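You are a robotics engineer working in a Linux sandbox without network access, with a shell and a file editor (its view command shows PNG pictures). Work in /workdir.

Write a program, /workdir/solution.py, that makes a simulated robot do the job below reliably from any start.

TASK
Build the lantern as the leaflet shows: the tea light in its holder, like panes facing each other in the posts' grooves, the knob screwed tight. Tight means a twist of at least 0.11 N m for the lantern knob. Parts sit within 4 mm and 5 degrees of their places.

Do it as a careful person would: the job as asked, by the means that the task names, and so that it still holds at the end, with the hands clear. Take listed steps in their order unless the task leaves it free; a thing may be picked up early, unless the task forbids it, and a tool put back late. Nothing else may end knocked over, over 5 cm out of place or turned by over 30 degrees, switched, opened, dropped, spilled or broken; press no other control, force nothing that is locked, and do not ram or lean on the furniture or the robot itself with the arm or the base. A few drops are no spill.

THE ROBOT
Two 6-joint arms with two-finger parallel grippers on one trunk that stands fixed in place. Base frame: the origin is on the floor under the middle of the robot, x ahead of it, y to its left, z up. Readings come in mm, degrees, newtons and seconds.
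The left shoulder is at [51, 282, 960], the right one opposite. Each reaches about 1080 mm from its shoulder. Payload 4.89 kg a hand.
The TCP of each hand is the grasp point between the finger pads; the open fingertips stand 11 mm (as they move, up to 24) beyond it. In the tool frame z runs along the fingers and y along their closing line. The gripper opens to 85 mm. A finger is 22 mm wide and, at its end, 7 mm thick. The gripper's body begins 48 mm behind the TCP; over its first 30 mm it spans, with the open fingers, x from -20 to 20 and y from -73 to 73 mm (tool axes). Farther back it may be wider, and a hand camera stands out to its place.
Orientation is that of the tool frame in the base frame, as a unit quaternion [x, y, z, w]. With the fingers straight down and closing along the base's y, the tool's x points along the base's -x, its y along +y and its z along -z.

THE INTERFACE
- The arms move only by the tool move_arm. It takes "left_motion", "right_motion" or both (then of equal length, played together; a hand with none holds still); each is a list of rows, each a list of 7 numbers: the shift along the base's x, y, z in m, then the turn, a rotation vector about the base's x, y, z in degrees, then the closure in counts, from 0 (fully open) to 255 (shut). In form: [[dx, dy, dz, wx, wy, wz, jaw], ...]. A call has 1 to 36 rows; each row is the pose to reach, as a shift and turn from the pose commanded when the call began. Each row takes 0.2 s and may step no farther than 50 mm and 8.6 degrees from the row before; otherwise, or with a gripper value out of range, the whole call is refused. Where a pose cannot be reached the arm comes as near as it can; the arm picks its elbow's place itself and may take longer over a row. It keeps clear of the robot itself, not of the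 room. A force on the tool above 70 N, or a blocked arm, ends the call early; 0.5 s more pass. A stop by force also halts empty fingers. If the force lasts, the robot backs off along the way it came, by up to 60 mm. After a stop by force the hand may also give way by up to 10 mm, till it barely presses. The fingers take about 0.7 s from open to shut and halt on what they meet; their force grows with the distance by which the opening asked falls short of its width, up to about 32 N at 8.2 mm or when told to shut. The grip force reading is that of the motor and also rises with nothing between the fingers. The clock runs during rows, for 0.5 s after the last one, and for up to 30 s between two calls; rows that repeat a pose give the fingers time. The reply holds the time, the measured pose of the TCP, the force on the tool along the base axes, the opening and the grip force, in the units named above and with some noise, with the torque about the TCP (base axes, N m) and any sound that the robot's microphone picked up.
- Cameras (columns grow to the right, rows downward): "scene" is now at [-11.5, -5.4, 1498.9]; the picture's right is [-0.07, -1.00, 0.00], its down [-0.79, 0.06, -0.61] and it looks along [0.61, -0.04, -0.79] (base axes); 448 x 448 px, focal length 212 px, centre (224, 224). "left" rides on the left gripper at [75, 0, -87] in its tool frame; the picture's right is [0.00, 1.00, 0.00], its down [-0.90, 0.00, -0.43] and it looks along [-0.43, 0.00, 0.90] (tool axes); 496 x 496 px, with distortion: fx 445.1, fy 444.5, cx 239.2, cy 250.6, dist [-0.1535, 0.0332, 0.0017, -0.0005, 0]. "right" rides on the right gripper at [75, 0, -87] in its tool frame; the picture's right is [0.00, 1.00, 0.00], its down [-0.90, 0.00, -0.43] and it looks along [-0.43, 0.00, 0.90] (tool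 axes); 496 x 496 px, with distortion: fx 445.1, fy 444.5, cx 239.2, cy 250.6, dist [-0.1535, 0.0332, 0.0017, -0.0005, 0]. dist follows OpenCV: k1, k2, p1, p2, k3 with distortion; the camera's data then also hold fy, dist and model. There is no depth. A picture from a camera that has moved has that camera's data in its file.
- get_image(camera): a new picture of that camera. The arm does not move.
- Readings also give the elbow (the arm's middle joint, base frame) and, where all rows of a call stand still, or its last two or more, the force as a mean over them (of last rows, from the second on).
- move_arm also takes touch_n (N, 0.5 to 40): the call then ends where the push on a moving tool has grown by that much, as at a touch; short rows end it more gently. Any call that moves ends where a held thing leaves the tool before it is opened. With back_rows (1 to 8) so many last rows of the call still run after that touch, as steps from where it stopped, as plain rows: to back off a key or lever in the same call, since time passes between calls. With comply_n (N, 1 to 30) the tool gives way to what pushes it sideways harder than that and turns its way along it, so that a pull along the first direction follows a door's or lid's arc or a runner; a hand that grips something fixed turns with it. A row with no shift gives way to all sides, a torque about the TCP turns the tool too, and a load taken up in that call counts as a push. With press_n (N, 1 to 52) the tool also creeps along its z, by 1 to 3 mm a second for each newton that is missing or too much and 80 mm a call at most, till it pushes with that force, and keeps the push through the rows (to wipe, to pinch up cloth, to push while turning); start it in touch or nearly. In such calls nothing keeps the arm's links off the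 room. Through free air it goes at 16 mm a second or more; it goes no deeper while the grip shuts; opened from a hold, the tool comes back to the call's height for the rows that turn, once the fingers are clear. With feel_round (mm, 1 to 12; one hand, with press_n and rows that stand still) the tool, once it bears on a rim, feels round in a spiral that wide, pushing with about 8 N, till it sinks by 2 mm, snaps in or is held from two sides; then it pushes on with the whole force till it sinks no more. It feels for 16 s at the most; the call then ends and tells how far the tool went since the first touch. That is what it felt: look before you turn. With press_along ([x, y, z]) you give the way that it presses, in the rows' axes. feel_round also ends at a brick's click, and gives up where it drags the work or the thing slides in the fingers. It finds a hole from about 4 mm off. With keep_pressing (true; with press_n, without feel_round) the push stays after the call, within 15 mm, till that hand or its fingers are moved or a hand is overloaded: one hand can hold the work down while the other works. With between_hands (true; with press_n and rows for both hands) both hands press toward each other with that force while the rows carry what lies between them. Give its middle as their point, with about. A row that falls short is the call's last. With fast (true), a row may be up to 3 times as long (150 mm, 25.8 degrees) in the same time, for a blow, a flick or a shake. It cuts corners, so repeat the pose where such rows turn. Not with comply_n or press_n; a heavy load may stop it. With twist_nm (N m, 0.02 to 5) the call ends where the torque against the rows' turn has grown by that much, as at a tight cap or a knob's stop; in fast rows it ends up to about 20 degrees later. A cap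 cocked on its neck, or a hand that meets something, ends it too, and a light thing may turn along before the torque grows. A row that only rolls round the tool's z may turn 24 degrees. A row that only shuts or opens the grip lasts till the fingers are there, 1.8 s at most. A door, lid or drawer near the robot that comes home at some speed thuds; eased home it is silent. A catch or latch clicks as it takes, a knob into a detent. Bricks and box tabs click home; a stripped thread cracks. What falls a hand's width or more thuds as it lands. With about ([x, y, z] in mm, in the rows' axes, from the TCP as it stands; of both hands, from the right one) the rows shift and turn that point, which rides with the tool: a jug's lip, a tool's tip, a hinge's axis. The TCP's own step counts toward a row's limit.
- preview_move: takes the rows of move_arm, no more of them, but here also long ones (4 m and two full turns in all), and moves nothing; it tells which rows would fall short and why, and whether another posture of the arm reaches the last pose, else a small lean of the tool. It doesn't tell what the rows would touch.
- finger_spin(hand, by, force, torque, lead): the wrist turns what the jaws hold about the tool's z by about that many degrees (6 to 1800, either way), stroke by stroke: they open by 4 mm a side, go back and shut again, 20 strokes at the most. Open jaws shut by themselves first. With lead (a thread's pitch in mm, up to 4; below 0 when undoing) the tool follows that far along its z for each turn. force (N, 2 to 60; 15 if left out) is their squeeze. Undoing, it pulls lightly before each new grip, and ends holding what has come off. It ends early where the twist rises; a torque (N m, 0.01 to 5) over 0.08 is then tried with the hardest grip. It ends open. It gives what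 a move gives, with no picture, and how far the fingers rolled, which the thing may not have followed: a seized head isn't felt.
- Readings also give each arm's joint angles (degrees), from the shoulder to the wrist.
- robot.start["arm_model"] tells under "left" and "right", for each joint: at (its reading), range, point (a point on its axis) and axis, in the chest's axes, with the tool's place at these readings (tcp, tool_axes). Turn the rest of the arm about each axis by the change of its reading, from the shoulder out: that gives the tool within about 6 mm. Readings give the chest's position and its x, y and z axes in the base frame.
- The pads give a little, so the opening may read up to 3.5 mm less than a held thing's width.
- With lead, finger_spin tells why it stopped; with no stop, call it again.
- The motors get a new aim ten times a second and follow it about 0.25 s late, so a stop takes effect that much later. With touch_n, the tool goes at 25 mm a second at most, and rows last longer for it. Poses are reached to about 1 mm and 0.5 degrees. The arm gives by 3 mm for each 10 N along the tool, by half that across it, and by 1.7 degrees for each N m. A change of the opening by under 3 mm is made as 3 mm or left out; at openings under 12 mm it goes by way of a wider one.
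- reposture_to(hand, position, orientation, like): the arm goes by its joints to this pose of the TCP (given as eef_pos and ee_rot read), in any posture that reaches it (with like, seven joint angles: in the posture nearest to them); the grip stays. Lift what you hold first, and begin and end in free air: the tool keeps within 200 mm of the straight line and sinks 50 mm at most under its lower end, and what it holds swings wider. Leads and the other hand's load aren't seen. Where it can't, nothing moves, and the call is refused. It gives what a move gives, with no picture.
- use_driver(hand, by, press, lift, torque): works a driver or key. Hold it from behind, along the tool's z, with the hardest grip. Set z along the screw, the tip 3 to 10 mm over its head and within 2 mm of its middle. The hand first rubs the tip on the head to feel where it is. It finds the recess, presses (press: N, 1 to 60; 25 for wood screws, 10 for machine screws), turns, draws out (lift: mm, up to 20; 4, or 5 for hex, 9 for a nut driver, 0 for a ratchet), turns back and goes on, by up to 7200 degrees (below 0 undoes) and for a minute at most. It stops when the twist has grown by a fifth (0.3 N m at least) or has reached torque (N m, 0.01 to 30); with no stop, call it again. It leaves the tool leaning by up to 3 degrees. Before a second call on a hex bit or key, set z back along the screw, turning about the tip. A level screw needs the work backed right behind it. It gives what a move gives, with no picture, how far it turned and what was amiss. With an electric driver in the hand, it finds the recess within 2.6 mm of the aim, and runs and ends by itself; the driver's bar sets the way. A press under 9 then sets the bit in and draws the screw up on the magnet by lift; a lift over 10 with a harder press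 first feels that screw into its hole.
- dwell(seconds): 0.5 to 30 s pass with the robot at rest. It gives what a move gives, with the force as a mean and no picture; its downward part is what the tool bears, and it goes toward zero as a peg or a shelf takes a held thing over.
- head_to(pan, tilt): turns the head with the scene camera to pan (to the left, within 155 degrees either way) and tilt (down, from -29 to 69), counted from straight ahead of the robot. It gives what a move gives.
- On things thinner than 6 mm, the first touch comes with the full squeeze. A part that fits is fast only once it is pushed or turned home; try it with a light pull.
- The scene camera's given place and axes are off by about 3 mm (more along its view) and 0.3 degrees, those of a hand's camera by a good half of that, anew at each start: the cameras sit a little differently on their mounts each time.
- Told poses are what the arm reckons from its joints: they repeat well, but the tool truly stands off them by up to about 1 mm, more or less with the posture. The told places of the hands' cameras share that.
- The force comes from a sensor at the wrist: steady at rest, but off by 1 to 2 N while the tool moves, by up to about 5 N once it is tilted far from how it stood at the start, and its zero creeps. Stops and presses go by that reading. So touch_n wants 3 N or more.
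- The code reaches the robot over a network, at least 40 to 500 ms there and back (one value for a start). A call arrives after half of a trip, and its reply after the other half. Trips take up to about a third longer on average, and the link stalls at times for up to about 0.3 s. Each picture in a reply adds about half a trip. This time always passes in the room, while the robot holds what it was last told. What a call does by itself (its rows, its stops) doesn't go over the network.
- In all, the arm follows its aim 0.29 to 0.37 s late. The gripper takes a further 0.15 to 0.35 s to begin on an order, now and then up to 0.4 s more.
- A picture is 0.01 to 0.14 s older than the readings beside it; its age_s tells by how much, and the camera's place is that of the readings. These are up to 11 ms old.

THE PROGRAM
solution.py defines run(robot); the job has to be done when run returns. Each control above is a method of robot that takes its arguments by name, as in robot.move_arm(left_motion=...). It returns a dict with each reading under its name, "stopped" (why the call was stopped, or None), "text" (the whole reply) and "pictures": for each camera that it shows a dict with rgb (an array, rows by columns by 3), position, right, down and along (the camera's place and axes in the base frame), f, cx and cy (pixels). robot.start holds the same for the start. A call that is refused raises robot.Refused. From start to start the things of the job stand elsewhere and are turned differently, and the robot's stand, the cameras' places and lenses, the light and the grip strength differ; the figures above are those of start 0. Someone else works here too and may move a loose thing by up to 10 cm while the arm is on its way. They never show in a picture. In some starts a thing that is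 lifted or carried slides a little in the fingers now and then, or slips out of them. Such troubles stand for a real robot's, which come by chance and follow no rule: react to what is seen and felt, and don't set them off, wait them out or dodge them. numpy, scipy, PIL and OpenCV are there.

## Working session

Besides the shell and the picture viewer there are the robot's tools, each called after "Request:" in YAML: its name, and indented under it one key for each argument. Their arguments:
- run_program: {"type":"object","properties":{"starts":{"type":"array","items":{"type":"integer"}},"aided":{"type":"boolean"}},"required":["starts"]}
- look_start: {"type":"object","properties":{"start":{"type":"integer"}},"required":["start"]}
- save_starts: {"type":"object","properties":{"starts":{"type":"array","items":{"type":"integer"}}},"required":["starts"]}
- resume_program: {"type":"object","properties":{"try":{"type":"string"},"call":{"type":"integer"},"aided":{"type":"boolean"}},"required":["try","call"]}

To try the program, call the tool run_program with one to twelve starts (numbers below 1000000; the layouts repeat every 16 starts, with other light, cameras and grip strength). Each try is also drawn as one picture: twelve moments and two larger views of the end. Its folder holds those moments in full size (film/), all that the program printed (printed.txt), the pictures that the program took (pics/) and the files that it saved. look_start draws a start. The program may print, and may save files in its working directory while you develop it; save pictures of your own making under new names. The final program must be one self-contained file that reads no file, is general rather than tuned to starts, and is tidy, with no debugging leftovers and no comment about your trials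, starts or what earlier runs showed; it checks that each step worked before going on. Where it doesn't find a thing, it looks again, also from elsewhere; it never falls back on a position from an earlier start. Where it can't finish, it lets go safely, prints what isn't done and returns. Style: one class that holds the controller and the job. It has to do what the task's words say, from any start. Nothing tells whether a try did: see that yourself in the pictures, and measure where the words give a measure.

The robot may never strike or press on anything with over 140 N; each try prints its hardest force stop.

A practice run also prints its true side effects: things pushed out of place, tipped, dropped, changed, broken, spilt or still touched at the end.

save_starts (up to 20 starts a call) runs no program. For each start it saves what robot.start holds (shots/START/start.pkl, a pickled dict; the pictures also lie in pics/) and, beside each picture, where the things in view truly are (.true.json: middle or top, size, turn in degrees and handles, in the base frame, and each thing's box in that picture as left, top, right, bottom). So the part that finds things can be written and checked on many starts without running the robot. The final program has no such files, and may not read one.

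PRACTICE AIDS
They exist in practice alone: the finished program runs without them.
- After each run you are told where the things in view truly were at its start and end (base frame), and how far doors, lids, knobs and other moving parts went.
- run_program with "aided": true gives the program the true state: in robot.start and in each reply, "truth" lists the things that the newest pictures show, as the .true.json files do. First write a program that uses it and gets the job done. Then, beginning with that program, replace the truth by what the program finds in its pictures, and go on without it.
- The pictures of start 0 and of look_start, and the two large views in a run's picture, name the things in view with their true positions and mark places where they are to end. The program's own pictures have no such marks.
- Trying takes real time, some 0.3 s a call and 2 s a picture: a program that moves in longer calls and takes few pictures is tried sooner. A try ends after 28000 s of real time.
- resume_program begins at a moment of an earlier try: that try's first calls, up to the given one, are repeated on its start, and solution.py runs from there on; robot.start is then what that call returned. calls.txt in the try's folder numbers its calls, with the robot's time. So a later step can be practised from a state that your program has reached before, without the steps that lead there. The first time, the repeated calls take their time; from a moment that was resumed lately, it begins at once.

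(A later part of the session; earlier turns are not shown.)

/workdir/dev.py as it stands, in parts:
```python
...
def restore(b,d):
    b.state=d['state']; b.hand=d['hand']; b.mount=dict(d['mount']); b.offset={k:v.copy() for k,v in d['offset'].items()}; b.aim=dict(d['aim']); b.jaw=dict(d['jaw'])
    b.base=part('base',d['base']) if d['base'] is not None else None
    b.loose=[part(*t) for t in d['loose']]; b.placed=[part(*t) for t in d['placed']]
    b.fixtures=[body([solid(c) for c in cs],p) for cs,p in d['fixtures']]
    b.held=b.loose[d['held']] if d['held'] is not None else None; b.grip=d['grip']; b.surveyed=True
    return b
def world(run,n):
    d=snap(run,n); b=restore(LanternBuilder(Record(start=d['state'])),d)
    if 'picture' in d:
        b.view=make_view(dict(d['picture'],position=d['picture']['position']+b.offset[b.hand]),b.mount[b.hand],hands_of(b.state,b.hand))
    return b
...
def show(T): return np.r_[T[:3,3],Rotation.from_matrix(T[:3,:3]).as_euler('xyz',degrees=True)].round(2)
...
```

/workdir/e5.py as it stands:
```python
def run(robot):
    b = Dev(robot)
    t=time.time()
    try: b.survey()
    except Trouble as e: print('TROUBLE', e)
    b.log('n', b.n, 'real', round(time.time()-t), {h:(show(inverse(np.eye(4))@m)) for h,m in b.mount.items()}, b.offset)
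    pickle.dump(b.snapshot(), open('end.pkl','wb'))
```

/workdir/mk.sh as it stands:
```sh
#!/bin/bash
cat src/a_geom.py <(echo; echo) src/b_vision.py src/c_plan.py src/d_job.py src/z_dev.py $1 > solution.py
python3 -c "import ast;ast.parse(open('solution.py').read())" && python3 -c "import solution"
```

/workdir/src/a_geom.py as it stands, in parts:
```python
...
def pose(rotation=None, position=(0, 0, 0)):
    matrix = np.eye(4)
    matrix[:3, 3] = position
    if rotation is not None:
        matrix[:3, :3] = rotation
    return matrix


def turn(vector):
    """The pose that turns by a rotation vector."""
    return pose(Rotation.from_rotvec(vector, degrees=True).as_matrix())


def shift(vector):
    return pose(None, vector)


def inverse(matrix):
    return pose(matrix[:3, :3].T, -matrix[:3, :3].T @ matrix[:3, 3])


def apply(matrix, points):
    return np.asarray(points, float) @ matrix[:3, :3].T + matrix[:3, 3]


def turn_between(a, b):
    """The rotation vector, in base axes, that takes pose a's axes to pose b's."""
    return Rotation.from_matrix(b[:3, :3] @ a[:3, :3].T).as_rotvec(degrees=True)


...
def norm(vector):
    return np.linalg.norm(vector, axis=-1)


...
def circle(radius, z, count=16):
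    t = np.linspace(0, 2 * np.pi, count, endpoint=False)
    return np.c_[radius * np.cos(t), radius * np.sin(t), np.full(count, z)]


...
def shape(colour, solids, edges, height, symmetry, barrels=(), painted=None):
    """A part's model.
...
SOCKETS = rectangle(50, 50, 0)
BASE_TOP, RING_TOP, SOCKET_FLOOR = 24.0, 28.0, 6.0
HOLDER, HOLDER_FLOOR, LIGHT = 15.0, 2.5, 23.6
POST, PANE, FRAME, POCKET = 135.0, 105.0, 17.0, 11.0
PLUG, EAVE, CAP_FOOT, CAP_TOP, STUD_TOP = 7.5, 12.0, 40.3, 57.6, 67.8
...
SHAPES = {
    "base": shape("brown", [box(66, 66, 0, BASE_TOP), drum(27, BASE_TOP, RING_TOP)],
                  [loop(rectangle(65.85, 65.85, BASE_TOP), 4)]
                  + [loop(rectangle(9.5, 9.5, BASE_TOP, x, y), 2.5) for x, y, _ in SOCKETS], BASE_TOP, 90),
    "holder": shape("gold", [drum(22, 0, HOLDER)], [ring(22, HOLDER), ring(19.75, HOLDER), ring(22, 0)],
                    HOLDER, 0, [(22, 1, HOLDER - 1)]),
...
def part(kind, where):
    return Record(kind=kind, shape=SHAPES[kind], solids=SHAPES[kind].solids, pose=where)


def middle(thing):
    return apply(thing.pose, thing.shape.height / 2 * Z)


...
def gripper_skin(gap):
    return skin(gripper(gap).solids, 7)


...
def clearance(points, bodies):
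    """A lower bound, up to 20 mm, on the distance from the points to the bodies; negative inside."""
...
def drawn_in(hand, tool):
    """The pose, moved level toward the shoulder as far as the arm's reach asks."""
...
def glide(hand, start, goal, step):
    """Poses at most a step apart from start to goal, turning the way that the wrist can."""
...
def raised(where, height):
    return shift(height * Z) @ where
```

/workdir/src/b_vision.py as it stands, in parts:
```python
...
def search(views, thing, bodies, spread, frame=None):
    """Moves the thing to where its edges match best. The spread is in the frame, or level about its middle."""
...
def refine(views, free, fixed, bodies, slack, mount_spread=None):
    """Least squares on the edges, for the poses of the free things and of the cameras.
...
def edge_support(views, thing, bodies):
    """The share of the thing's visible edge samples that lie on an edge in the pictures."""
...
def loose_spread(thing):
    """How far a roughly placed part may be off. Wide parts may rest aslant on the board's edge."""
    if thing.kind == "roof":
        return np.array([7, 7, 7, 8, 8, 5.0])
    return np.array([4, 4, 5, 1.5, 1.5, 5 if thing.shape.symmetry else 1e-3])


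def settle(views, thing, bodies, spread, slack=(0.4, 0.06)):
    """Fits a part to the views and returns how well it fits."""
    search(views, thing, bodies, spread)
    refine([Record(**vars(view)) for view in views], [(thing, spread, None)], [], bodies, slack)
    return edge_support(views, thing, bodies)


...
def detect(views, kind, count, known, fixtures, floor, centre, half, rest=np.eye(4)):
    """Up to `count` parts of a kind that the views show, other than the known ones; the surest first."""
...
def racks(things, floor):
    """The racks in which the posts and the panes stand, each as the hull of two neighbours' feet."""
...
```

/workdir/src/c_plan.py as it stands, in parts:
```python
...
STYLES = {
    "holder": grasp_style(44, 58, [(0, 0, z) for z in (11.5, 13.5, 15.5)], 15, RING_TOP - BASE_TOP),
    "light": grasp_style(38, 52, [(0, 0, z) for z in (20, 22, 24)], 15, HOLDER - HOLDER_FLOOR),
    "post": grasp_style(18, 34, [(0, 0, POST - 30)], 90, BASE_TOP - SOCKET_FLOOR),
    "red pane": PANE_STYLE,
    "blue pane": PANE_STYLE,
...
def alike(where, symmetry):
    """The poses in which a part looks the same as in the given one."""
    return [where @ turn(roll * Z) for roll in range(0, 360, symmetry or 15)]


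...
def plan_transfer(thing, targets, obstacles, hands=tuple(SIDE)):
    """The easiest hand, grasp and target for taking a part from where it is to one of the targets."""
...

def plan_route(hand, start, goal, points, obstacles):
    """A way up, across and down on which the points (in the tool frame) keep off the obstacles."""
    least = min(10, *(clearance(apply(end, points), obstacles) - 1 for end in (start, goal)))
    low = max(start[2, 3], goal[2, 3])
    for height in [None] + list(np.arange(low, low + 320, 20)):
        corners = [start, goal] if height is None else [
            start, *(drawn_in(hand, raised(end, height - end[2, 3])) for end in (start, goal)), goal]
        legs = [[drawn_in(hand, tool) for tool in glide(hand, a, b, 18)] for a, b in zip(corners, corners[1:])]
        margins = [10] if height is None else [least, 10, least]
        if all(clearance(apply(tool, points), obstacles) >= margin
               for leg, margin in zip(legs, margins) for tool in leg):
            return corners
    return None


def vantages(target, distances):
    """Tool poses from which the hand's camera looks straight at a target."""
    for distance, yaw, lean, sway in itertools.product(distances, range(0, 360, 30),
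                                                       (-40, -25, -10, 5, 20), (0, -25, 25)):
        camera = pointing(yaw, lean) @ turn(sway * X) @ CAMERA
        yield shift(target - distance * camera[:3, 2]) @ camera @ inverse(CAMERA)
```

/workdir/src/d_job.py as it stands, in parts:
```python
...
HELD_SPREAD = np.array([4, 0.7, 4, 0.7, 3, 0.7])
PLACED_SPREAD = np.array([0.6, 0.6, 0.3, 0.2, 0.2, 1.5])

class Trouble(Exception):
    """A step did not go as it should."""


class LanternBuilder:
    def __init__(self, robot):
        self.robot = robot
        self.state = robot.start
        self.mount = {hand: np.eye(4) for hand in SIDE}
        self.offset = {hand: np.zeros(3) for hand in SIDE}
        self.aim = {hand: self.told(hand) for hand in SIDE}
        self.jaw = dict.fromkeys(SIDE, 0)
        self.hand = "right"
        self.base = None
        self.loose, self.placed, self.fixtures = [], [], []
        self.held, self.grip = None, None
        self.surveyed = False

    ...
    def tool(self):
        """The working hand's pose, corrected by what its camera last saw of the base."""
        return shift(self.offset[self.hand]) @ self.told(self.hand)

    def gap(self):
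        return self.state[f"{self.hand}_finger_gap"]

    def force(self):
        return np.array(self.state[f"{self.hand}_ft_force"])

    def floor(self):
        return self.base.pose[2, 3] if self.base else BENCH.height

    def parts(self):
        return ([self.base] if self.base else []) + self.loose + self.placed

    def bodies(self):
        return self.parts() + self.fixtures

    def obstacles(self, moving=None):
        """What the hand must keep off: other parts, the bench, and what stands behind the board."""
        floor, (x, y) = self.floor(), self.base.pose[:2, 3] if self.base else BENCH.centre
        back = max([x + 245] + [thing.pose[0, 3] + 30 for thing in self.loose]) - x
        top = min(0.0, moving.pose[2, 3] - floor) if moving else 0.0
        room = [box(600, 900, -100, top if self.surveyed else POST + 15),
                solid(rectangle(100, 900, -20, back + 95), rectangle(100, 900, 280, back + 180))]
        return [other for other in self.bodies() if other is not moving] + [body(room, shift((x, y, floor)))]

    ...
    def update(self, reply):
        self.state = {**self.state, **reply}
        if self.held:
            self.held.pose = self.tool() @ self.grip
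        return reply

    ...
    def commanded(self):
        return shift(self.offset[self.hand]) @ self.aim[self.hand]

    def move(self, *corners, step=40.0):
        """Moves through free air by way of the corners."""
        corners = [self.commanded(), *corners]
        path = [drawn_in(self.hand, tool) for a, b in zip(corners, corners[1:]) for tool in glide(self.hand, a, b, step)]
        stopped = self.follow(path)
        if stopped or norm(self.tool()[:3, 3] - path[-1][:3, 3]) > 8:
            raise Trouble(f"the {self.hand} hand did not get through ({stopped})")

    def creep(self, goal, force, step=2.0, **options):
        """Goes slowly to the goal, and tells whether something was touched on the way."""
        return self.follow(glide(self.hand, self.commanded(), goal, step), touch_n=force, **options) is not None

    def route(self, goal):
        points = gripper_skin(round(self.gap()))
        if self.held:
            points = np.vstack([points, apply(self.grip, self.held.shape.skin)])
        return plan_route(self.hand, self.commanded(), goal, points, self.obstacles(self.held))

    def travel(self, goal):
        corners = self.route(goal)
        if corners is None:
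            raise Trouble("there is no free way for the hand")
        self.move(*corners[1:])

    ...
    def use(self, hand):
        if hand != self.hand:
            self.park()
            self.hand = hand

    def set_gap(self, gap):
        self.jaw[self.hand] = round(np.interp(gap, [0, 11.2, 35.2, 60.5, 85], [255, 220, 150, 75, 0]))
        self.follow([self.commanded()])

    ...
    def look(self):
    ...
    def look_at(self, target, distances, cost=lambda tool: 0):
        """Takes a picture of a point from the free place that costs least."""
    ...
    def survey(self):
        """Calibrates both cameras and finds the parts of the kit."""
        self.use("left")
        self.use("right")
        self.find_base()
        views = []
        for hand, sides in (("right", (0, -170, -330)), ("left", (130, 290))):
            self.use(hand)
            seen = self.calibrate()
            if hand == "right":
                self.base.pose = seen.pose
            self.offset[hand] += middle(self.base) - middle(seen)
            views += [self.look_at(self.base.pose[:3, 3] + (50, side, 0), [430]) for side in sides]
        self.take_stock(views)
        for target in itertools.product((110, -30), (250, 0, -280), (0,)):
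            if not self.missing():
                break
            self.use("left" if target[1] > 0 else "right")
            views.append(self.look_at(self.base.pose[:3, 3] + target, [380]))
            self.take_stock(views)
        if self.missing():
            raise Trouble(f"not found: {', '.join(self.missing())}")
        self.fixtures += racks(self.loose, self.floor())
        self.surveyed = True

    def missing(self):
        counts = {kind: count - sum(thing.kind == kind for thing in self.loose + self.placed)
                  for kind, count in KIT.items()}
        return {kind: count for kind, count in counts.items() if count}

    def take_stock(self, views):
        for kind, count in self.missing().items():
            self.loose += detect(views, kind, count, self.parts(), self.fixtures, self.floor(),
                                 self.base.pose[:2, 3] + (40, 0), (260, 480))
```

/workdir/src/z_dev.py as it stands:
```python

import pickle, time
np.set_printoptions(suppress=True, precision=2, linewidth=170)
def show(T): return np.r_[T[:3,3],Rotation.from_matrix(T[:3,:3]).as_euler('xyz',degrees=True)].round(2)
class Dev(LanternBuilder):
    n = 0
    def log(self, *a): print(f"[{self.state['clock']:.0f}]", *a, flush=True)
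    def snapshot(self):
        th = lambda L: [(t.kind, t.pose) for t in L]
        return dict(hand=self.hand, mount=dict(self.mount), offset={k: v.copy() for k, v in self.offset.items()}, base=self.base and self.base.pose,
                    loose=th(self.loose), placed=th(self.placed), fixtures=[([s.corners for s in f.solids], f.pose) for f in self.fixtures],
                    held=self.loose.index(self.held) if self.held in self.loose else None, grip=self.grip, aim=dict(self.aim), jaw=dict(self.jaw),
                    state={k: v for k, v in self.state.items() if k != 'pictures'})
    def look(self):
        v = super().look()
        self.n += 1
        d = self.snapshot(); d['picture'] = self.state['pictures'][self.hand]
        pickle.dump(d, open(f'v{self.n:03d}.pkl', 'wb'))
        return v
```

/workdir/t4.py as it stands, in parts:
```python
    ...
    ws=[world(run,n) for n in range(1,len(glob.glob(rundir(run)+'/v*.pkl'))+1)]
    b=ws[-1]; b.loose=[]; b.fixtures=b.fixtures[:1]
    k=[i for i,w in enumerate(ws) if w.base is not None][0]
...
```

View /workdir/tmp/a.png

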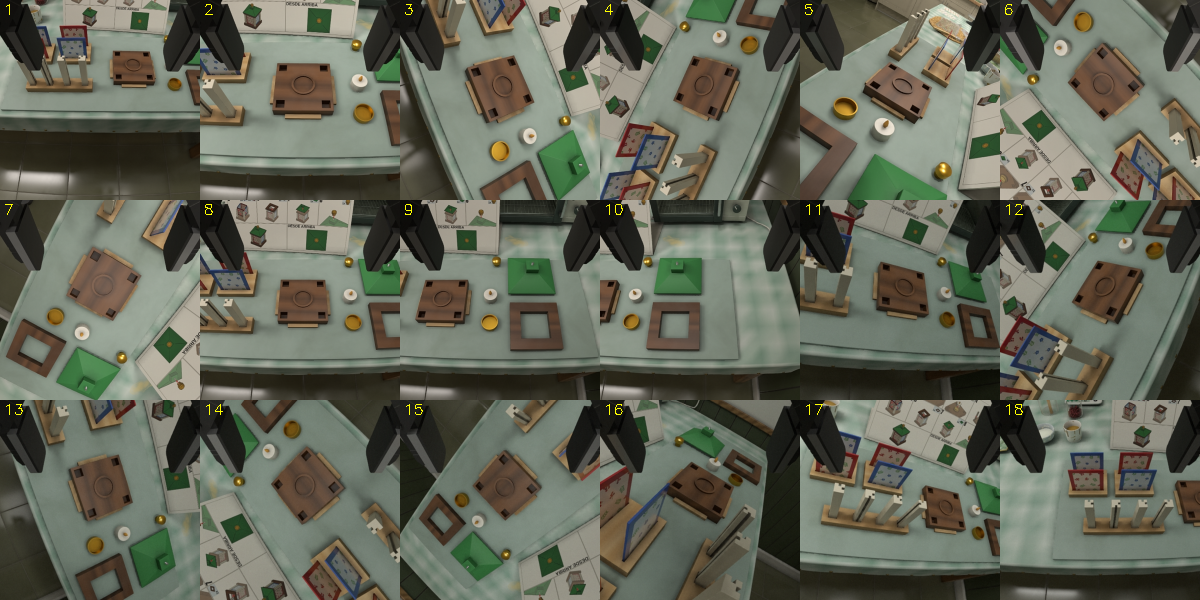

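```bash
cd /workdir && python3 - <<'E'
s=open('src/c_plan.py').read()
a=s.index('def plan_route'); b=s.index('def vantages')
s=s[:a]+'''def plan_route(hand, start, goal, points, obstacles, lowest):
    """A way up, across and down on which the points (in the tool frame) keep off the obstacles.

    On the way across they also stay above the height `lowest`. A short way may go straight.
    """
    least = min(10, *(clearance(apply(end, points), obstacles) - 1 for end in (start, goal)))
    low = max(end[2, 3] + max(0, lowest - apply(end, points)[:, 2].min()) for end in (start, goal))
    ways = [([start, goal], [least])] if norm(goal[:2, 3] - start[:2, 3]) < 30 else []
    for height in np.arange(low, low + 320, 20):
        tops = [drawn_in(hand, raised(end, height - end[2, 3])) for end in (start, goal)]
        ways.append(([start, *tops, goal], [least, 10, least]))
    for corners, margins in ways:
        if all(clearance(apply(drawn_in(hand, tool), points), obstacles) >= margin
               for a, b, margin in zip(corners, corners[1:], margins) for tool in glide(hand, a, b, 18)):
            return corners
    return None


'''+s[b:]
open('src/c_plan.py','w').write(s)
s=open('src/d_job.py').read()
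s=s.replace("return plan_route(self.hand, self.commanded(), goal, points, self.obstacles(self.held))","return plan_route(self.hand, self.commanded(), goal, points, self.obstacles(self.held), self.floor() + 80)")
s+='''    def steady(self, view, near):
        """Learns from the base and what stands on it how far the hand is off its told place."""
        told = view.camera
        free = [(thing, PLACED_SPREAD, None) for thing in self.placed if thing.kind == "post"]
        fixed = [self.base] + [thing for thing in self.placed if thing.kind in ("frame", "roof")]
        refine([view], free, fixed, self.bodies(), (0.5, 0.05))
        self.offset[self.hand] += apply(view.camera @ inverse(told), near) - near
        self.update({})

    def sight(self, thing, spread):
        """Looks at a loose part once more and follows it. Tells whether it is still about there."""
        before = thing.pose
        support = settle([self.look()], thing, self.bodies(), spread, (0.1, 0.02))
        self.note("sight", thing.kind, round(support, 2), show(thing.pose) - show(before))
        if support < 0.55:
            thing.pose = before
        return support >= 0.55

    def find_again(self, thing):
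        """Looks for a part that is no longer where it was, first nearby and then farther off."""
        self.loose.remove(thing)
        views = []
        try:
            for x, y, reach in ((0, 0, 130), (-40, 70, 150), (40, -70, 150), (-80, -150, 300), (0, 150, 300)):
                views.append(self.look_at(np.r_[thing.pose[:2, 3] + (x, y), self.floor()], [330 + reach / 3]))
                found = len(views) > 1 and detect(views, thing.kind, 1, self.parts(), self.fixtures, self.floor(),
                                                  thing.pose[:2, 3], (reach, reach))
                if found:
                    self.note("found again", thing.kind, found[0].merit, show(found[0].pose) - show(thing.pose))
                    thing.pose = found[0].pose
                    return
            raise Trouble(f"the {thing.kind} is lost")
        finally:
            self.loose.append(thing)

    # ------------------------------------------------------------ taking a part

    def take(self, thing, plan):
        """Takes hold of a part and lifts it. Tells whether it was where it had been seen."""
        style = STYLES[thing.kind]
        self.use(plan.hand)
        self.set_gap(style.opening)
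        tips = apply(thing.pose @ plan.grasp, gripper_skin(style.opening))[:, 2].min()
        above = apply(thing.pose, thing.shape.skin)[:, 2].max() - tips + 8
        for height, spread in ((above + 50, 1.0), (above, 0.5)):
            self.travel(drawn_in(self.hand, raised(thing.pose @ plan.grasp, height)))
            if not self.sight(thing, spread * loose_spread(thing) * (1, 1, 0.3, 1, 1, 1)):
                return False
        self.move(raised(thing.pose @ plan.grasp, above) @ inverse(self.tool()) @ self.commanded())
        start = self.commanded()
        touched = self.creep(raised(start, -above), 5, step=3.0)
        if touched or not self.sight(thing, 0.3 * loose_spread(thing)):
            self.move(start)
            return False
        self.set_gap(0)
        self.note("gap", self.gap(), self.force(), self.state[f"{self.hand}_gripper_force"])
        if not style.width - 3.5 < self.gap() < style.width + 2 or self.gap() < 1:
            self.set_gap(style.opening)
            self.move(start)
            return False
        self.held, self.grip = thing, inverse(self.tool()) @ thing.pose
        self.move(raised(self.commanded(), 35), step=8.0)
        return True

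    def check_grip(self, scale=1.0):
        """Measures how the part lies in the fingers, and how far the hand is off its told place."""
        view, thing, frame = self.look(), self.held, self.tool()
        before, offset = self.grip, self.offset[self.hand].copy()
        search([view], thing, self.bodies(), scale * HELD_SPREAD, frame)
        refine([Record(**vars(view))], [(thing, scale * HELD_SPREAD, frame)], [], self.bodies(), (0.02, 0.01))
        support = edge_support([view], thing, self.bodies())
        self.grip = inverse(frame) @ thing.pose
        self.steady(view, thing.pose[:3, 3])
        self.note("grip", round(support, 2), show(self.grip @ inverse(before)), "foot", (apply(self.grip, 0 * Z) - apply(before, 0 * Z)), "offset", self.offset[self.hand] - offset)

    # ------------------------------------------------------------ setting it in

    def hover(self, wanted):
        """Brings the held part to a pose as exactly as the arm can, always arriving from the same side."""
        for _ in range(4):
            goal = wanted @ inverse(self.held.pose) @ self.commanded()
            self.move(shift((-2, -2, 4)) @ goal, raised(goal, 2), goal, step=15.0)
            miss = norm(self.held.pose[:2, 3] - wanted[:2, 3])
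            self.note("hover", self.held.pose[:3, 3] - wanted[:3, 3], turn_between(wanted, self.held.pose))
            if miss < 0.25:
                break

    def sunk(self, mouth):
        return apply(inverse(mouth), self.held.pose[:3, 3])[2] * -1

    def insert(self, target):
        """Lowers the held part into its place until it bears."""
        depth = STYLES[self.held.kind].depth
        mouth = raised(target, depth)
        self.travel(drawn_in(self.hand, raised(mouth, 28) @ inverse(self.grip)))
        self.check_grip()
        self.move(raised(mouth, 7) @ inverse(self.grip), step=15.0)
        self.check_grip(0.3)
        for miss in np.vstack([np.zeros(3), circle(0.8, 0, 6), circle(1.6, 0, 10)]):
            self.hover(shift(miss) @ raised(mouth, 2.5))
            touched = self.creep(raised(self.commanded(), -7.5), 3.5, step=1.0)
            self.note("tap", miss, touched, "sunk", round(self.sunk(mouth), 1), self.held.pose[:2, 3] - mouth[:2, 3], self.force())
            if self.sunk(mouth) > 2.3:
                break
            self.move(raised(self.commanded(), 3 + self.sunk(mouth)))
        else:
            raise Trouble(f"the {self.held.kind} would not go in")
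        left = depth - self.sunk(mouth)
        if left > 8:
            touched = self.creep(raised(self.commanded(), 5 - left), 6, step=4.0)
            self.note("down", touched, "sunk", round(self.sunk(mouth), 1), self.held.pose[:2, 3] - mouth[:2, 3], self.force())
        touched = self.creep(raised(self.commanded(), self.sunk(mouth) - depth - 8), 5, step=1.0)
        self.note("seat", touched, "sunk", round(self.sunk(mouth), 1), "of", depth, self.held.pose[:2, 3] - mouth[:2, 3], self.force())

    def release(self):
        thing, self.held = self.held, None
        self.set_gap(STYLES[thing.kind].opening)
        self.loose.remove(thing)
        self.placed.append(thing)
        self.move(raised(self.commanded(), 50), step=15.0)

    def fit(self, thing, targets):
        """Takes a loose part and sets it into one of the targets."""
        for _ in range(4):
            plan = plan_transfer(thing, targets, self.obstacles(thing))
            if plan is None:
                raise Trouble(f"the {thing.kind} is out of reach")
            self.note("plan", thing.kind, plan.hand, round(plan.cost), show(thing.pose @ plan.grasp), show(plan.target))
            if self.take(thing, plan):
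                break
            self.find_again(thing)
        else:
            raise Trouble(f"the {thing.kind} could not be taken")
        self.insert(plan.target)
        if thing.kind == "knob":
            return
        self.release()
        view = self.look()
        search([view], thing, self.bodies(), np.array([1.5, 1.5, 0.5, 0.5, 0.5, 2]))
        self.steady(view, middle(thing))
        support = settle([view], thing, self.bodies(), np.array([1, 1, 0.3, 0.3, 0.3, 2]), (0.05, 0.01))
        self.note("placed", thing.kind, round(support, 2), show(inverse(plan.target) @ thing.pose))

    # ------------------------------------------------------------ the leaflet's steps

    def the(self, kind):
        return next(thing for thing in self.parts() if thing.kind == kind)

    def posts(self):
        """The placed posts, in the order of the sockets."""
        posts = [thing for thing in self.placed if thing.kind == "post"]
        return [min(posts, key=lambda post: norm(post.pose[:3, 3] - socket)) for socket in apply(self.base.pose, SOCKETS)]

    def assign(self, things, places, allowed=lambda order: True):
        """Pairs parts with places (each a list of poses) so that the hands have the easiest work."""
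        plans = [[plan_transfer(thing, targets, self.obstacles(thing)) for targets in places] for thing in things]
        costs = np.array([[plan.cost if plan else 1000 for plan in row] for row in plans])
        self.note("costs", costs)
        orders = filter(allowed, itertools.permutations(range(len(places))))
        order = min(orders, key=lambda order: costs[range(len(things)), order].sum())
        return sorted(((thing, k) for thing, k in zip(things, order)), key=lambda pair: -places[pair[1]][0][0, 3])

    def set_holder(self):
        self.fit(self.the("holder"), alike(raised(self.base.pose, BASE_TOP), 0))

    def set_light(self):
        self.fit(self.the("light"), alike(raised(self.base.pose, BASE_TOP + HOLDER_FLOOR), 0))

    def set_posts(self):
        places = [[self.base.pose @ shift(socket + SOCKET_FLOOR * Z) @ turn(90 * k * Z)]
                  for k, socket in enumerate(SOCKETS)]
        for post, k in self.assign([thing for thing in self.loose if thing.kind == "post"], places):
            self.fit(post, places[k])

    def pane_place(self, side):
        a, b = (apply(post.pose, POST * Z) for post in (self.posts() * 2)[side:side + 2])
        yaw = np.degrees(np.arctan2(*(b - a)[1::-1]))
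        return alike(shift(np.r_[(a + b)[:2] / 2, self.floor() + BASE_TOP]) @ turn(yaw * Z), 180)

    def set_panes(self):
        panes = sorted((thing for thing in self.loose if "pane" in thing.kind), key=lambda thing: thing.kind)
        for pane, side in self.assign(panes, [self.pane_place(side) for side in range(4)],
                                      lambda order: (order[0] - order[1]) % 2 == 0):
            self.fit(pane, self.pane_place(side))

    def set_frame(self):
        tops = np.array([apply(post.pose, POST * Z) for post in self.posts()])
        centre = np.r_[tops.mean(0)[:2], self.floor() + SOCKET_FLOOR + POST - POCKET]
        self.fit(self.the("frame"), alike(pose(self.base.pose[:3, :3], centre), 90))

    def set_roof(self):
        self.fit(self.the("roof"), alike(raised(self.the("frame").pose, FRAME - PLUG), 90))

    def set_knob(self):
        self.fit(self.the("knob"), alike(raised(self.the("roof").pose, CAP_TOP), 0))

'''
open('src/d_job.py','w').write(s)
s=open('src/z_dev.py').read()
s=s.replace("    def snapshot(self):","""    def note(self, *a): self.log(f'v{self.n}', *a)
    def mark(self, name):
        pickle.dump(self.snapshot(), open(name + '.pkl', 'wb')); self.log('== mark', name, 'calls', self.robot.count, 'real', round(time.time() - T0))
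    def snapshot(self):""")
s=s.replace("class Dev(LanternBuilder):","""T0 = time.time()
class Counting:
    def __init__(self, robot, count=0): self.r = robot; self.count = count; self.start = robot.start; self.Refused = robot.Refused
    def __getattr__(self, name):
        def call(**k):
            self.count += 1
            reply = getattr(self.r, name)(**k)
            heard = [l for l in reply['text'].split('\\n') if 'sound' in l or 'heard' in l]
            if heard or (reply.get('stopped') and 'as much as was asked' not in reply['stopped']): print('   !!', self.count, reply.get('stopped'), heard)
            return reply
        return call
class Dev(LanternBuilder):""")
open('src/z_dev.py','w').write(s)
E
cat > e6.py <<'E'
def run(robot):
    b = Dev(Counting(robot))
    try:
        for step in ('survey','set_holder','set_light','set_posts','set_panes','set_frame','set_roof','set_knob'):
            getattr(b,step)(); b.mark(step)
    except Trouble as e: print('TROUBLE', e)
    b.mark('end')
E
./mk.sh e6.py; cat > t5.py <<'E'
from dev import *
import sys
from t4 import compare
ws=[world('007',n) for n in range(1,19)]
b=ws[-1]; b.take_stock([w.view for w in ws[7:10]+ws[16:18]]); b.fixtures+=racks(b.loose,b.floor())
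pickle.dump((b.loose,b.fixtures),open('tmp/l33.pkl','wb')) if 0 else 0
b.note=print
def fit(thing,targets):
    t=time.time(); plan=plan_transfer(thing,targets,b.obstacles(thing))
    print(thing.kind,plan and (plan.hand,round(plan.cost),show(thing.pose@plan.grasp),show(plan.target@plan.grasp)),round(time.time()-t,1))
    thing.pose=plan.target if plan else targets[0]; b.loose.remove(thing); b.placed.append(thing)
b.fit=fit
for step in ('set_holder','set_light','set_posts','set_panes','set_frame','set_roof','set_knob'):
    t=time.time(); getattr(b,step)(); print(step,round(time.time()-t,1))
E
python3 t5.py
```

```text
holder ('right', 0, array([ 765.32, -335.46,  796.56, -180.  ,   -0.18,  180.  ]), array([ 830.25, -200.43,  819.98, -179.87,   -0.17,  179.82])) 0.4
set_holder 0.4
light ('right', 0, array([ 845.59, -335.39,  805.07, -179.98,   -0.57,  180.  ]), array([ 830.28, -200.41,  831.76, -179.87,   -0.17,  179.82])) 0.3
set_light 0.3
costs [[13.65 11.88 11.14 10.79]
 [ 5.56 11.32 11.32  1.77]
 [ 0.86  7.86 15.69  4.27]
 [20.49 27.43 19.93 16.4 ]]
post ('right', 20, array([755.18, 116.73, 891.25, 178.8 ,   7.31, -89.84]), array([ 878.18, -150.36,  897.34, -179.87,    7.83,  179.84])) 0.0Traceback (most recent call last):
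  File "/workdir/t5.py", line 14, in <module>
    t=time.time(); getattr(b,step)(); print(step,round(time.time()-t,1))
                   ~~~~~~~~~~~~~~~^^
  File "d_job", line 387, in set_posts
  File "/workdir/t5.py", line 11, in fit
    thing.pose=plan.target if plan else targets[0]; b.loose.remove(thing); b.placed.append(thing)
                                                    ~~~~~~~~~~~~~~^^^^^^^
ValueError: The truth value of an array with more than one element is ambiguous. Use a.any() or a.all()
```

```bash
cd /workdir && python3 - <<'E'
s=open('src/a_geom.py').read()
s=s.replace("solids=SHAPES[kind].solids, pose=where)","solids=SHAPES[kind].solids, pose=where, placed=False)")
open('src/a_geom.py','w').write(s)
s=open('src/d_job.py').read()
s=s.replace('''class Trouble(Exception):
    """A step did not go as it should."""


''','')
s=s.replace("Trouble","RuntimeError")
s=s.replace("self.loose, self.placed, self.fixtures = [], [], []","self.kit, self.fixtures = [], []")
s=s.replace('''        return ([self.base] if self.base else []) + self.loose + self.placed
''','''        return ([self.base] if self.base else []) + self.kit

    def some(self, name, placed):
        """The parts with that word in their kind that are already built in, or that are still loose."""
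        return [thing for thing in self.kit if name in thing.kind and thing.placed == placed]
''')
s=s.replace("for thing in self.loose]) - x","for thing in self.kit]) - x")
s=s.replace("racks(self.loose,","racks(self.kit,").replace("in self.loose + self.placed)","in self.kit)").replace("self.loose += detect","self.kit += detect")
s=s.replace('''for thing in self.placed if thing.kind == "post"]
        fixed = [self.base] + [thing for thing in self.placed if thing.kind in ("frame", "roof")]''','''for thing in self.some("post", True)]
        fixed = [self.base] + self.some("frame", True) + self.some("roof", True)''')
a=s.index("        self.loose.remove(thing)\n        views = []"); b=s.index("    # ------------------------------------------------------------ taking a part")
s=s[:a]+'''        views, others = [], [other for other in self.parts() if other is not thing]
        for x, y, reach in ((0, 0, 130), (-40, 70, 150), (40, -70, 150), (-80, -150, 300), (0, 150, 300)):
            views.append(self.look_at(np.r_[thing.pose[:2, 3] + (x, y), self.floor()], [330 + reach / 3]))
            found = len(views) > 1 and detect(views, thing.kind, 1, others, self.fixtures, self.floor(),
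                                              thing.pose[:2, 3], (reach, reach))
            if found:
                self.note("found again", thing.kind, found[0].merit, show(found[0].pose) - show(thing.pose))
                thing.pose = found[0].pose
                return
        raise RuntimeError(f"the {thing.kind} is lost")

'''+s[b:]
s=s.replace('''        self.loose.remove(thing)
        self.placed.append(thing)
''','''        thing.placed = True
''')
s=s.replace('''posts = [thing for thing in self.placed if thing.kind == "post"]''','''posts = self.some("post", True)''')
s=s.replace('''[thing for thing in self.loose if thing.kind == "post"]''','''self.some("post", False)''')
s=s.replace('''(thing for thing in self.loose if "pane" in thing.kind)''','''self.some("pane", False)''')
open('src/d_job.py','w').write(s)
s=open('src/z_dev.py').read()
s=s.replace("th = lambda L: [(t.kind, t.pose) for t in L]","th = lambda p: [(t.kind, t.pose) for t in self.kit if t.placed == p]")
s=s.replace("loose=th(self.loose), placed=th(self.placed)","loose=th(False), placed=th(True)")
s=s.replace("held=self.loose.index(self.held) if self.held in self.loose else None","held=next((k for k, t in enumerate(self.some('', False)) if t is self.held), None)")
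open('src/z_dev.py','w').write(s)
s=open('dev.py').read()
s=s.replace("b.loose=[part(*t) for t in d['loose']]; b.placed=[part(*t) for t in d['placed']]","b.kit=[part(*t) for t in d['loose']+d['placed']]\n    for t in b.kit[len(d['loose']):]: t.placed=True")
s=s.replace("b.held=b.loose[","b.held=b.kit[")
open('dev.py','w').write(s)
E
sed -i 's/b.loose=\[\]/b.kit=[]/' t4.py; sed -i 's/racks(b.loose/racks(b.kit/; s/b.loose.remove(thing); b.placed.append(thing)/thing.placed=True/; /pickle.dump/d' t5.py; sed -i 's/except Trouble/except RuntimeError/' e5.py e6.py; ./mk.sh e6.py; python3 t5.py
```

```text
holder ('right', 0, array([ 765.32, -335.46,  796.56, -180.  ,   -0.18,  180.  ]), array([ 830.25, -200.43,  819.98, -179.87,   -0.17,  179.82])) 0.3
set_holder 0.3
light ('right', 0, array([ 845.59, -335.39,  805.07, -179.98,   -0.57,  180.  ]), array([ 830.28, -200.41,  831.76, -179.87,   -0.17,  179.82])) 0.3
set_light 0.3
costs [[13.65 11.88 11.14 10.79]
 [ 5.56 11.32 11.32  1.77]
 [ 0.86  7.86 15.69  4.27]
 [20.49 27.43 19.93 16.4 ]]
post ('right', 20, array([755.18, 116.73, 891.25, 178.8 ,   7.31, -89.84]), array([ 878.18, -150.36,  897.34, -179.87,    7.83,  179.84])) 0.0
post ('right', 12, array([755.1 ,  64.52, 891.87, 178.79,   0.26, -89.99]), array([ 880.4 , -250.37,  897.73, -179.87,   -0.17,  179.82])) 0.0
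post ('right', 2, array([ 755.39,    9.49,  891.78, -179.73,   -0.36, -179.5 ]), array([ 780.72, -150.06,  897.81, -179.87,   -0.17,  179.82])) 0.0
post ('right', 1, array([ 755.06,  -45.27,  892.14,  179.23,   -1.2 , -179.6 ]), array([ 780.4 , -250.06,  898.03, -179.87,   -0.17,  179.82])) 0.0
set_posts 0.9
costs [[  30.25   38.     30.5    31.64]
 [1000.   1000.     58.5    59.82]
 [1000.   1000.     50.73   52.09]
 [1000.   1000.   1000.   1000.  ]]
red pane None 0.1
blue pane ('left', 58, array([ 928.73,  128.04,  863.16, -179.58,   32.12,   90.41]), array([ 837.11, -150.21,  889.01,  180.  ,   32.  ,  179.82])) 0.1
blue pane ('right', 30, array([869.25,  -5.96, 865.05, 177.18,  16.17, -90.72]), array([ 825.42, -250.17,  891.07,  180.  ,   16.  ,  179.82])) 0.0
red pane ('left', 52, array([ 869.94,  127.99,  862.14, -176.46,   32.09,   91.76]), array([ 780.58, -206.39,  889.01,  180.  ,   32.  ,   89.82])) 0.1
set_panes 1.6
frame ('right', 5, array([ 757.09, -402.71,  794.68, -179.26,   -0.6 ,  179.64]), array([ 830.83, -148.13,  924.34, -179.87,   -0.17,  179.82])) 0.1
set_frame 0.1
roof ('right', 6, array([ 925.11, -455.4 ,  833.17, -179.86,   -0.19,  179.72]), array([ 830.79, -200.04,  972.8 , -179.87,   -0.17,  179.82])) 0.1
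set_roof 0.1
knob ('right', 15, array([ 972.85, -349.65,  803.06, -179.47,    7.98, -179.93]), array([ 828.21, -200.1 , 1000.39, -179.87,    7.83,  179.84])) 0.1
set_knob 0.1
```

Request:
run_program:
  starts: [32]

```text
start 32: the program ran to its end; ended at 468 s after 266 calls; force stops 0; side effects: none; picture: runs/008_start32/film.png
truly, at the start (base frame, mm): tea light holder middle [766.0, 12.0, 776.0], turned -65.0 degrees; battery tea light middle [745.0, -235.0, 790.0], turned -90.0 degrees; lantern post middle [655.0, 55.0, 836.0], turned 0.0 degrees; lantern post middle [655.0, 110.0, 836.0], turned -90.0 degrees; lantern post middle [655.0, 165.0, 836.0], turned 180.0 degrees; lantern post middle [655.0, 220.0, 836.0], turned -90.0 degrees; berry pane middle [766.0, 235.0, 821.0], turned -90.0 degrees; blue flower pane middle [766.0, 100.0, 821.0], turned -90.0 degrees; berry pane middle [826.0, 100.0, 821.0], turned -90.0 degrees; blue flower pane middle [826.0, 235.0, 821.0], turned -90.0 degrees; lantern top frame middle [657.0, -355.0, 777.0], turned -90.0 degrees; lantern roof middle [906.0, -303.0, 802.0], turned -30.0 degrees; lantern knob middle [851.0, -164.0, 783.0], turned -115.0 degrees; lantern base middle [730.0, -100.0, 783.0], turned -90.0 degrees; lantern work board middle [735.0, -100.0, 775.0], turned -90.0 degrees
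truly, at the end (base frame, mm): tea light holder middle [729.0, -101.0, 800.0], turned -110.0 degrees; battery tea light middle [728.0, -101.0, 817.0], turned -90.0 degrees; lantern post middle [677.0, -151.0, 843.0], turned 0.0 degrees; lantern post middle [782.0, -50.0, 843.0], turned -180.0 degrees; lantern post middle [783.0, -151.0, 843.0], turned 90.0 degrees; lantern post middle [676.0, -50.0, 843.0], turned -90.0 degrees; berry pane middle [734.0, -54.0, 931.0], turned 0.0 degrees; blue flower pane middle [783.0, -100.0, 845.0], turned -90.0 degrees; berry pane middle [734.0, -154.0, 931.0], turned -3.0 degrees; blue flower pane middle [827.0, 235.0, 821.0], turned -90.0 degrees; lantern top frame middle [657.0, -355.0, 777.0], turned -90.0 degrees; lantern roof middle [907.0, -303.0, 802.0], turned -30.0 degrees; lantern knob middle [851.0, -164.0, 783.0], turned -115.0 degrees; lantern base middle [729.0, -101.0, 783.0], turned -90.0 degrees; lantern work board middle [735.0, -100.0, 775.0], turned -90.0 degrees; lantern leaflet middle [1049.0, 24.0, 893.0], turned -91.0 degrees
truly, parts that move: drying box door turns from 0 (shut) to 110 (open) degrees: 0 at the start, 0 to 0 on the way, 0 at the end
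]
[369] v59 hover [0.77 0.07 0.1 ] [-0.01 -0.22 -0.23]
[372] v59 tap [0. 0. 0.] False sunk 5.3 [0.67 0.17] [-0.4  0.1 -0.5]
[379] v59 down False sunk 112.0 [0.57 0.37] [-0.3  0.2  0.2]
[382] v59 seat True sunk 118.7 of 117.0 [0.51 0.22] [-0.3  0.1  1.1]
[385] v60 placed blue pane 0.99 [ 0.49  0.41 -1.71 -0.28  0.09  0.15]
[385] v60 plan red pane left 10 [769.08 234.92 867.92 178.64  -1.09  90.41] [730.63 -49.08 793.19   0.     0.   179.64]
[396] v61 sight red pane 0.99 [ 2.39 -0.92  1.41 -0.84  0.46 -0.49]
[397] v62 sight red pane 1.0 [ 0.35  0.6  -0.37 -0.28 -0.5   0.06]
[402] v63 sight red pane 0.94 [-0.73  0.4  -1.12  0.61 -0.25 -0.05]
[404] v63 gap 3.1 [-8.   0.4  1.9] 29.8
[412] v64 grip 0.71 [-1.75 -0.85  4.38 -1.22 -0.23  0.1 ] foot [-2.16  1.28  4.27] offset [0.03 0.48 0.17]
[414] v65 grip 0.63 [-0.52  0.36 -0.64 -0.13  0.83  0.13] foot [ 0.97  0.6  -0.64] offset [-0.12  0.02  0.16]
[416] v65 hover [0.14 0.78 0.43] [ 0.21 -0.04  0.21]
[417] v65 hover [-0.43 -0.17 -0.09] [-0.24  0.07 -0.37]
[418] v65 hover [0.34 0.28 0.23] [ 0.21 -0.04  0.21]
[420] v65 hover [-0.56  0.38 -0.17] [ 0.21 -0.04  0.21]
[422] v65 tap [0. 0. 0.] True sunk 2.7 [-0.67  0.38] [-0.8 -0.3  0.7]
[424] v65 down True sunk 2.7 [-0.67  0.08] [-0.7  0.1  1.4]
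[426] v65 seat True sunk 2.8 of 117.0 [-1.19 -0.13] [-0.6  0.5  0.8]
[429] v66 placed red pane 0.64 [  2.18   0.91 114.26   0.4   -0.25   1.56]
[429] v66 plan red pane left 23 [828.22 102.07 868.78 177.41   7.98  89.67] [ 731.37 -150.82  793.19    0.      0.   -179.99]
[436] v67 sight red pane 1.0 [ 0.73  0.95 -0.04  0.54 -0.19 -0.1 ]
[437] v68 sight red pane 0.85 [-1.05 -0.06 -0.28  0.61  0.15  0.02]
[442] v69 sight red pane 0.77 [-0.49 -1.14 -0.56  0.38  0.05 -0.04]
[444] v69 gap 3.1 [-6.8  0.1  0.4] 29.7
[453] v70 grip 0.56 [-5.68 -0.09  2.28 -1.72 -0.82  0.4 ] foot [-7.13  2.94  2.27] offset [-0.37  0.02 -0.13]
[455] v71 grip 0.59 [-0.57 -0.08  0.07 -0.24 -0.1   0.22] foot [-0.78  0.36  0.05] offset [ 0.08  0.11 -0.03]
[457] v71 hover [ 0.73 -0.35  0.79] [ 0.01 -0.36 -0.16]
[458] v71 hover [-0.62  0.09 -0.31] [0.09 0.22 0.41]
[460] v71 hover [-0.18  0.15  0.5 ] [ 0.12  0.21 -0.16]
[462] v71 tap [0. 0. 0.] False sunk 2.9 [-0.69 -0.04] [-1.   0.3  3.4]
[463] v71 down True sunk 2.9 [-0.68 -0.45] [-1.2  0.3  0.6]
[465] v71 seat True sunk 2.7 of 117.0 [-0.18  0.06] [-1.5  0.1  1.3]
[468] v72 placed red pane 0.49 [  0.26  -0.17 114.45   0.06   0.06   5.36]
TROUBLE the blue pane is out of reach
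[468] == mark end calls 266 real 638
```

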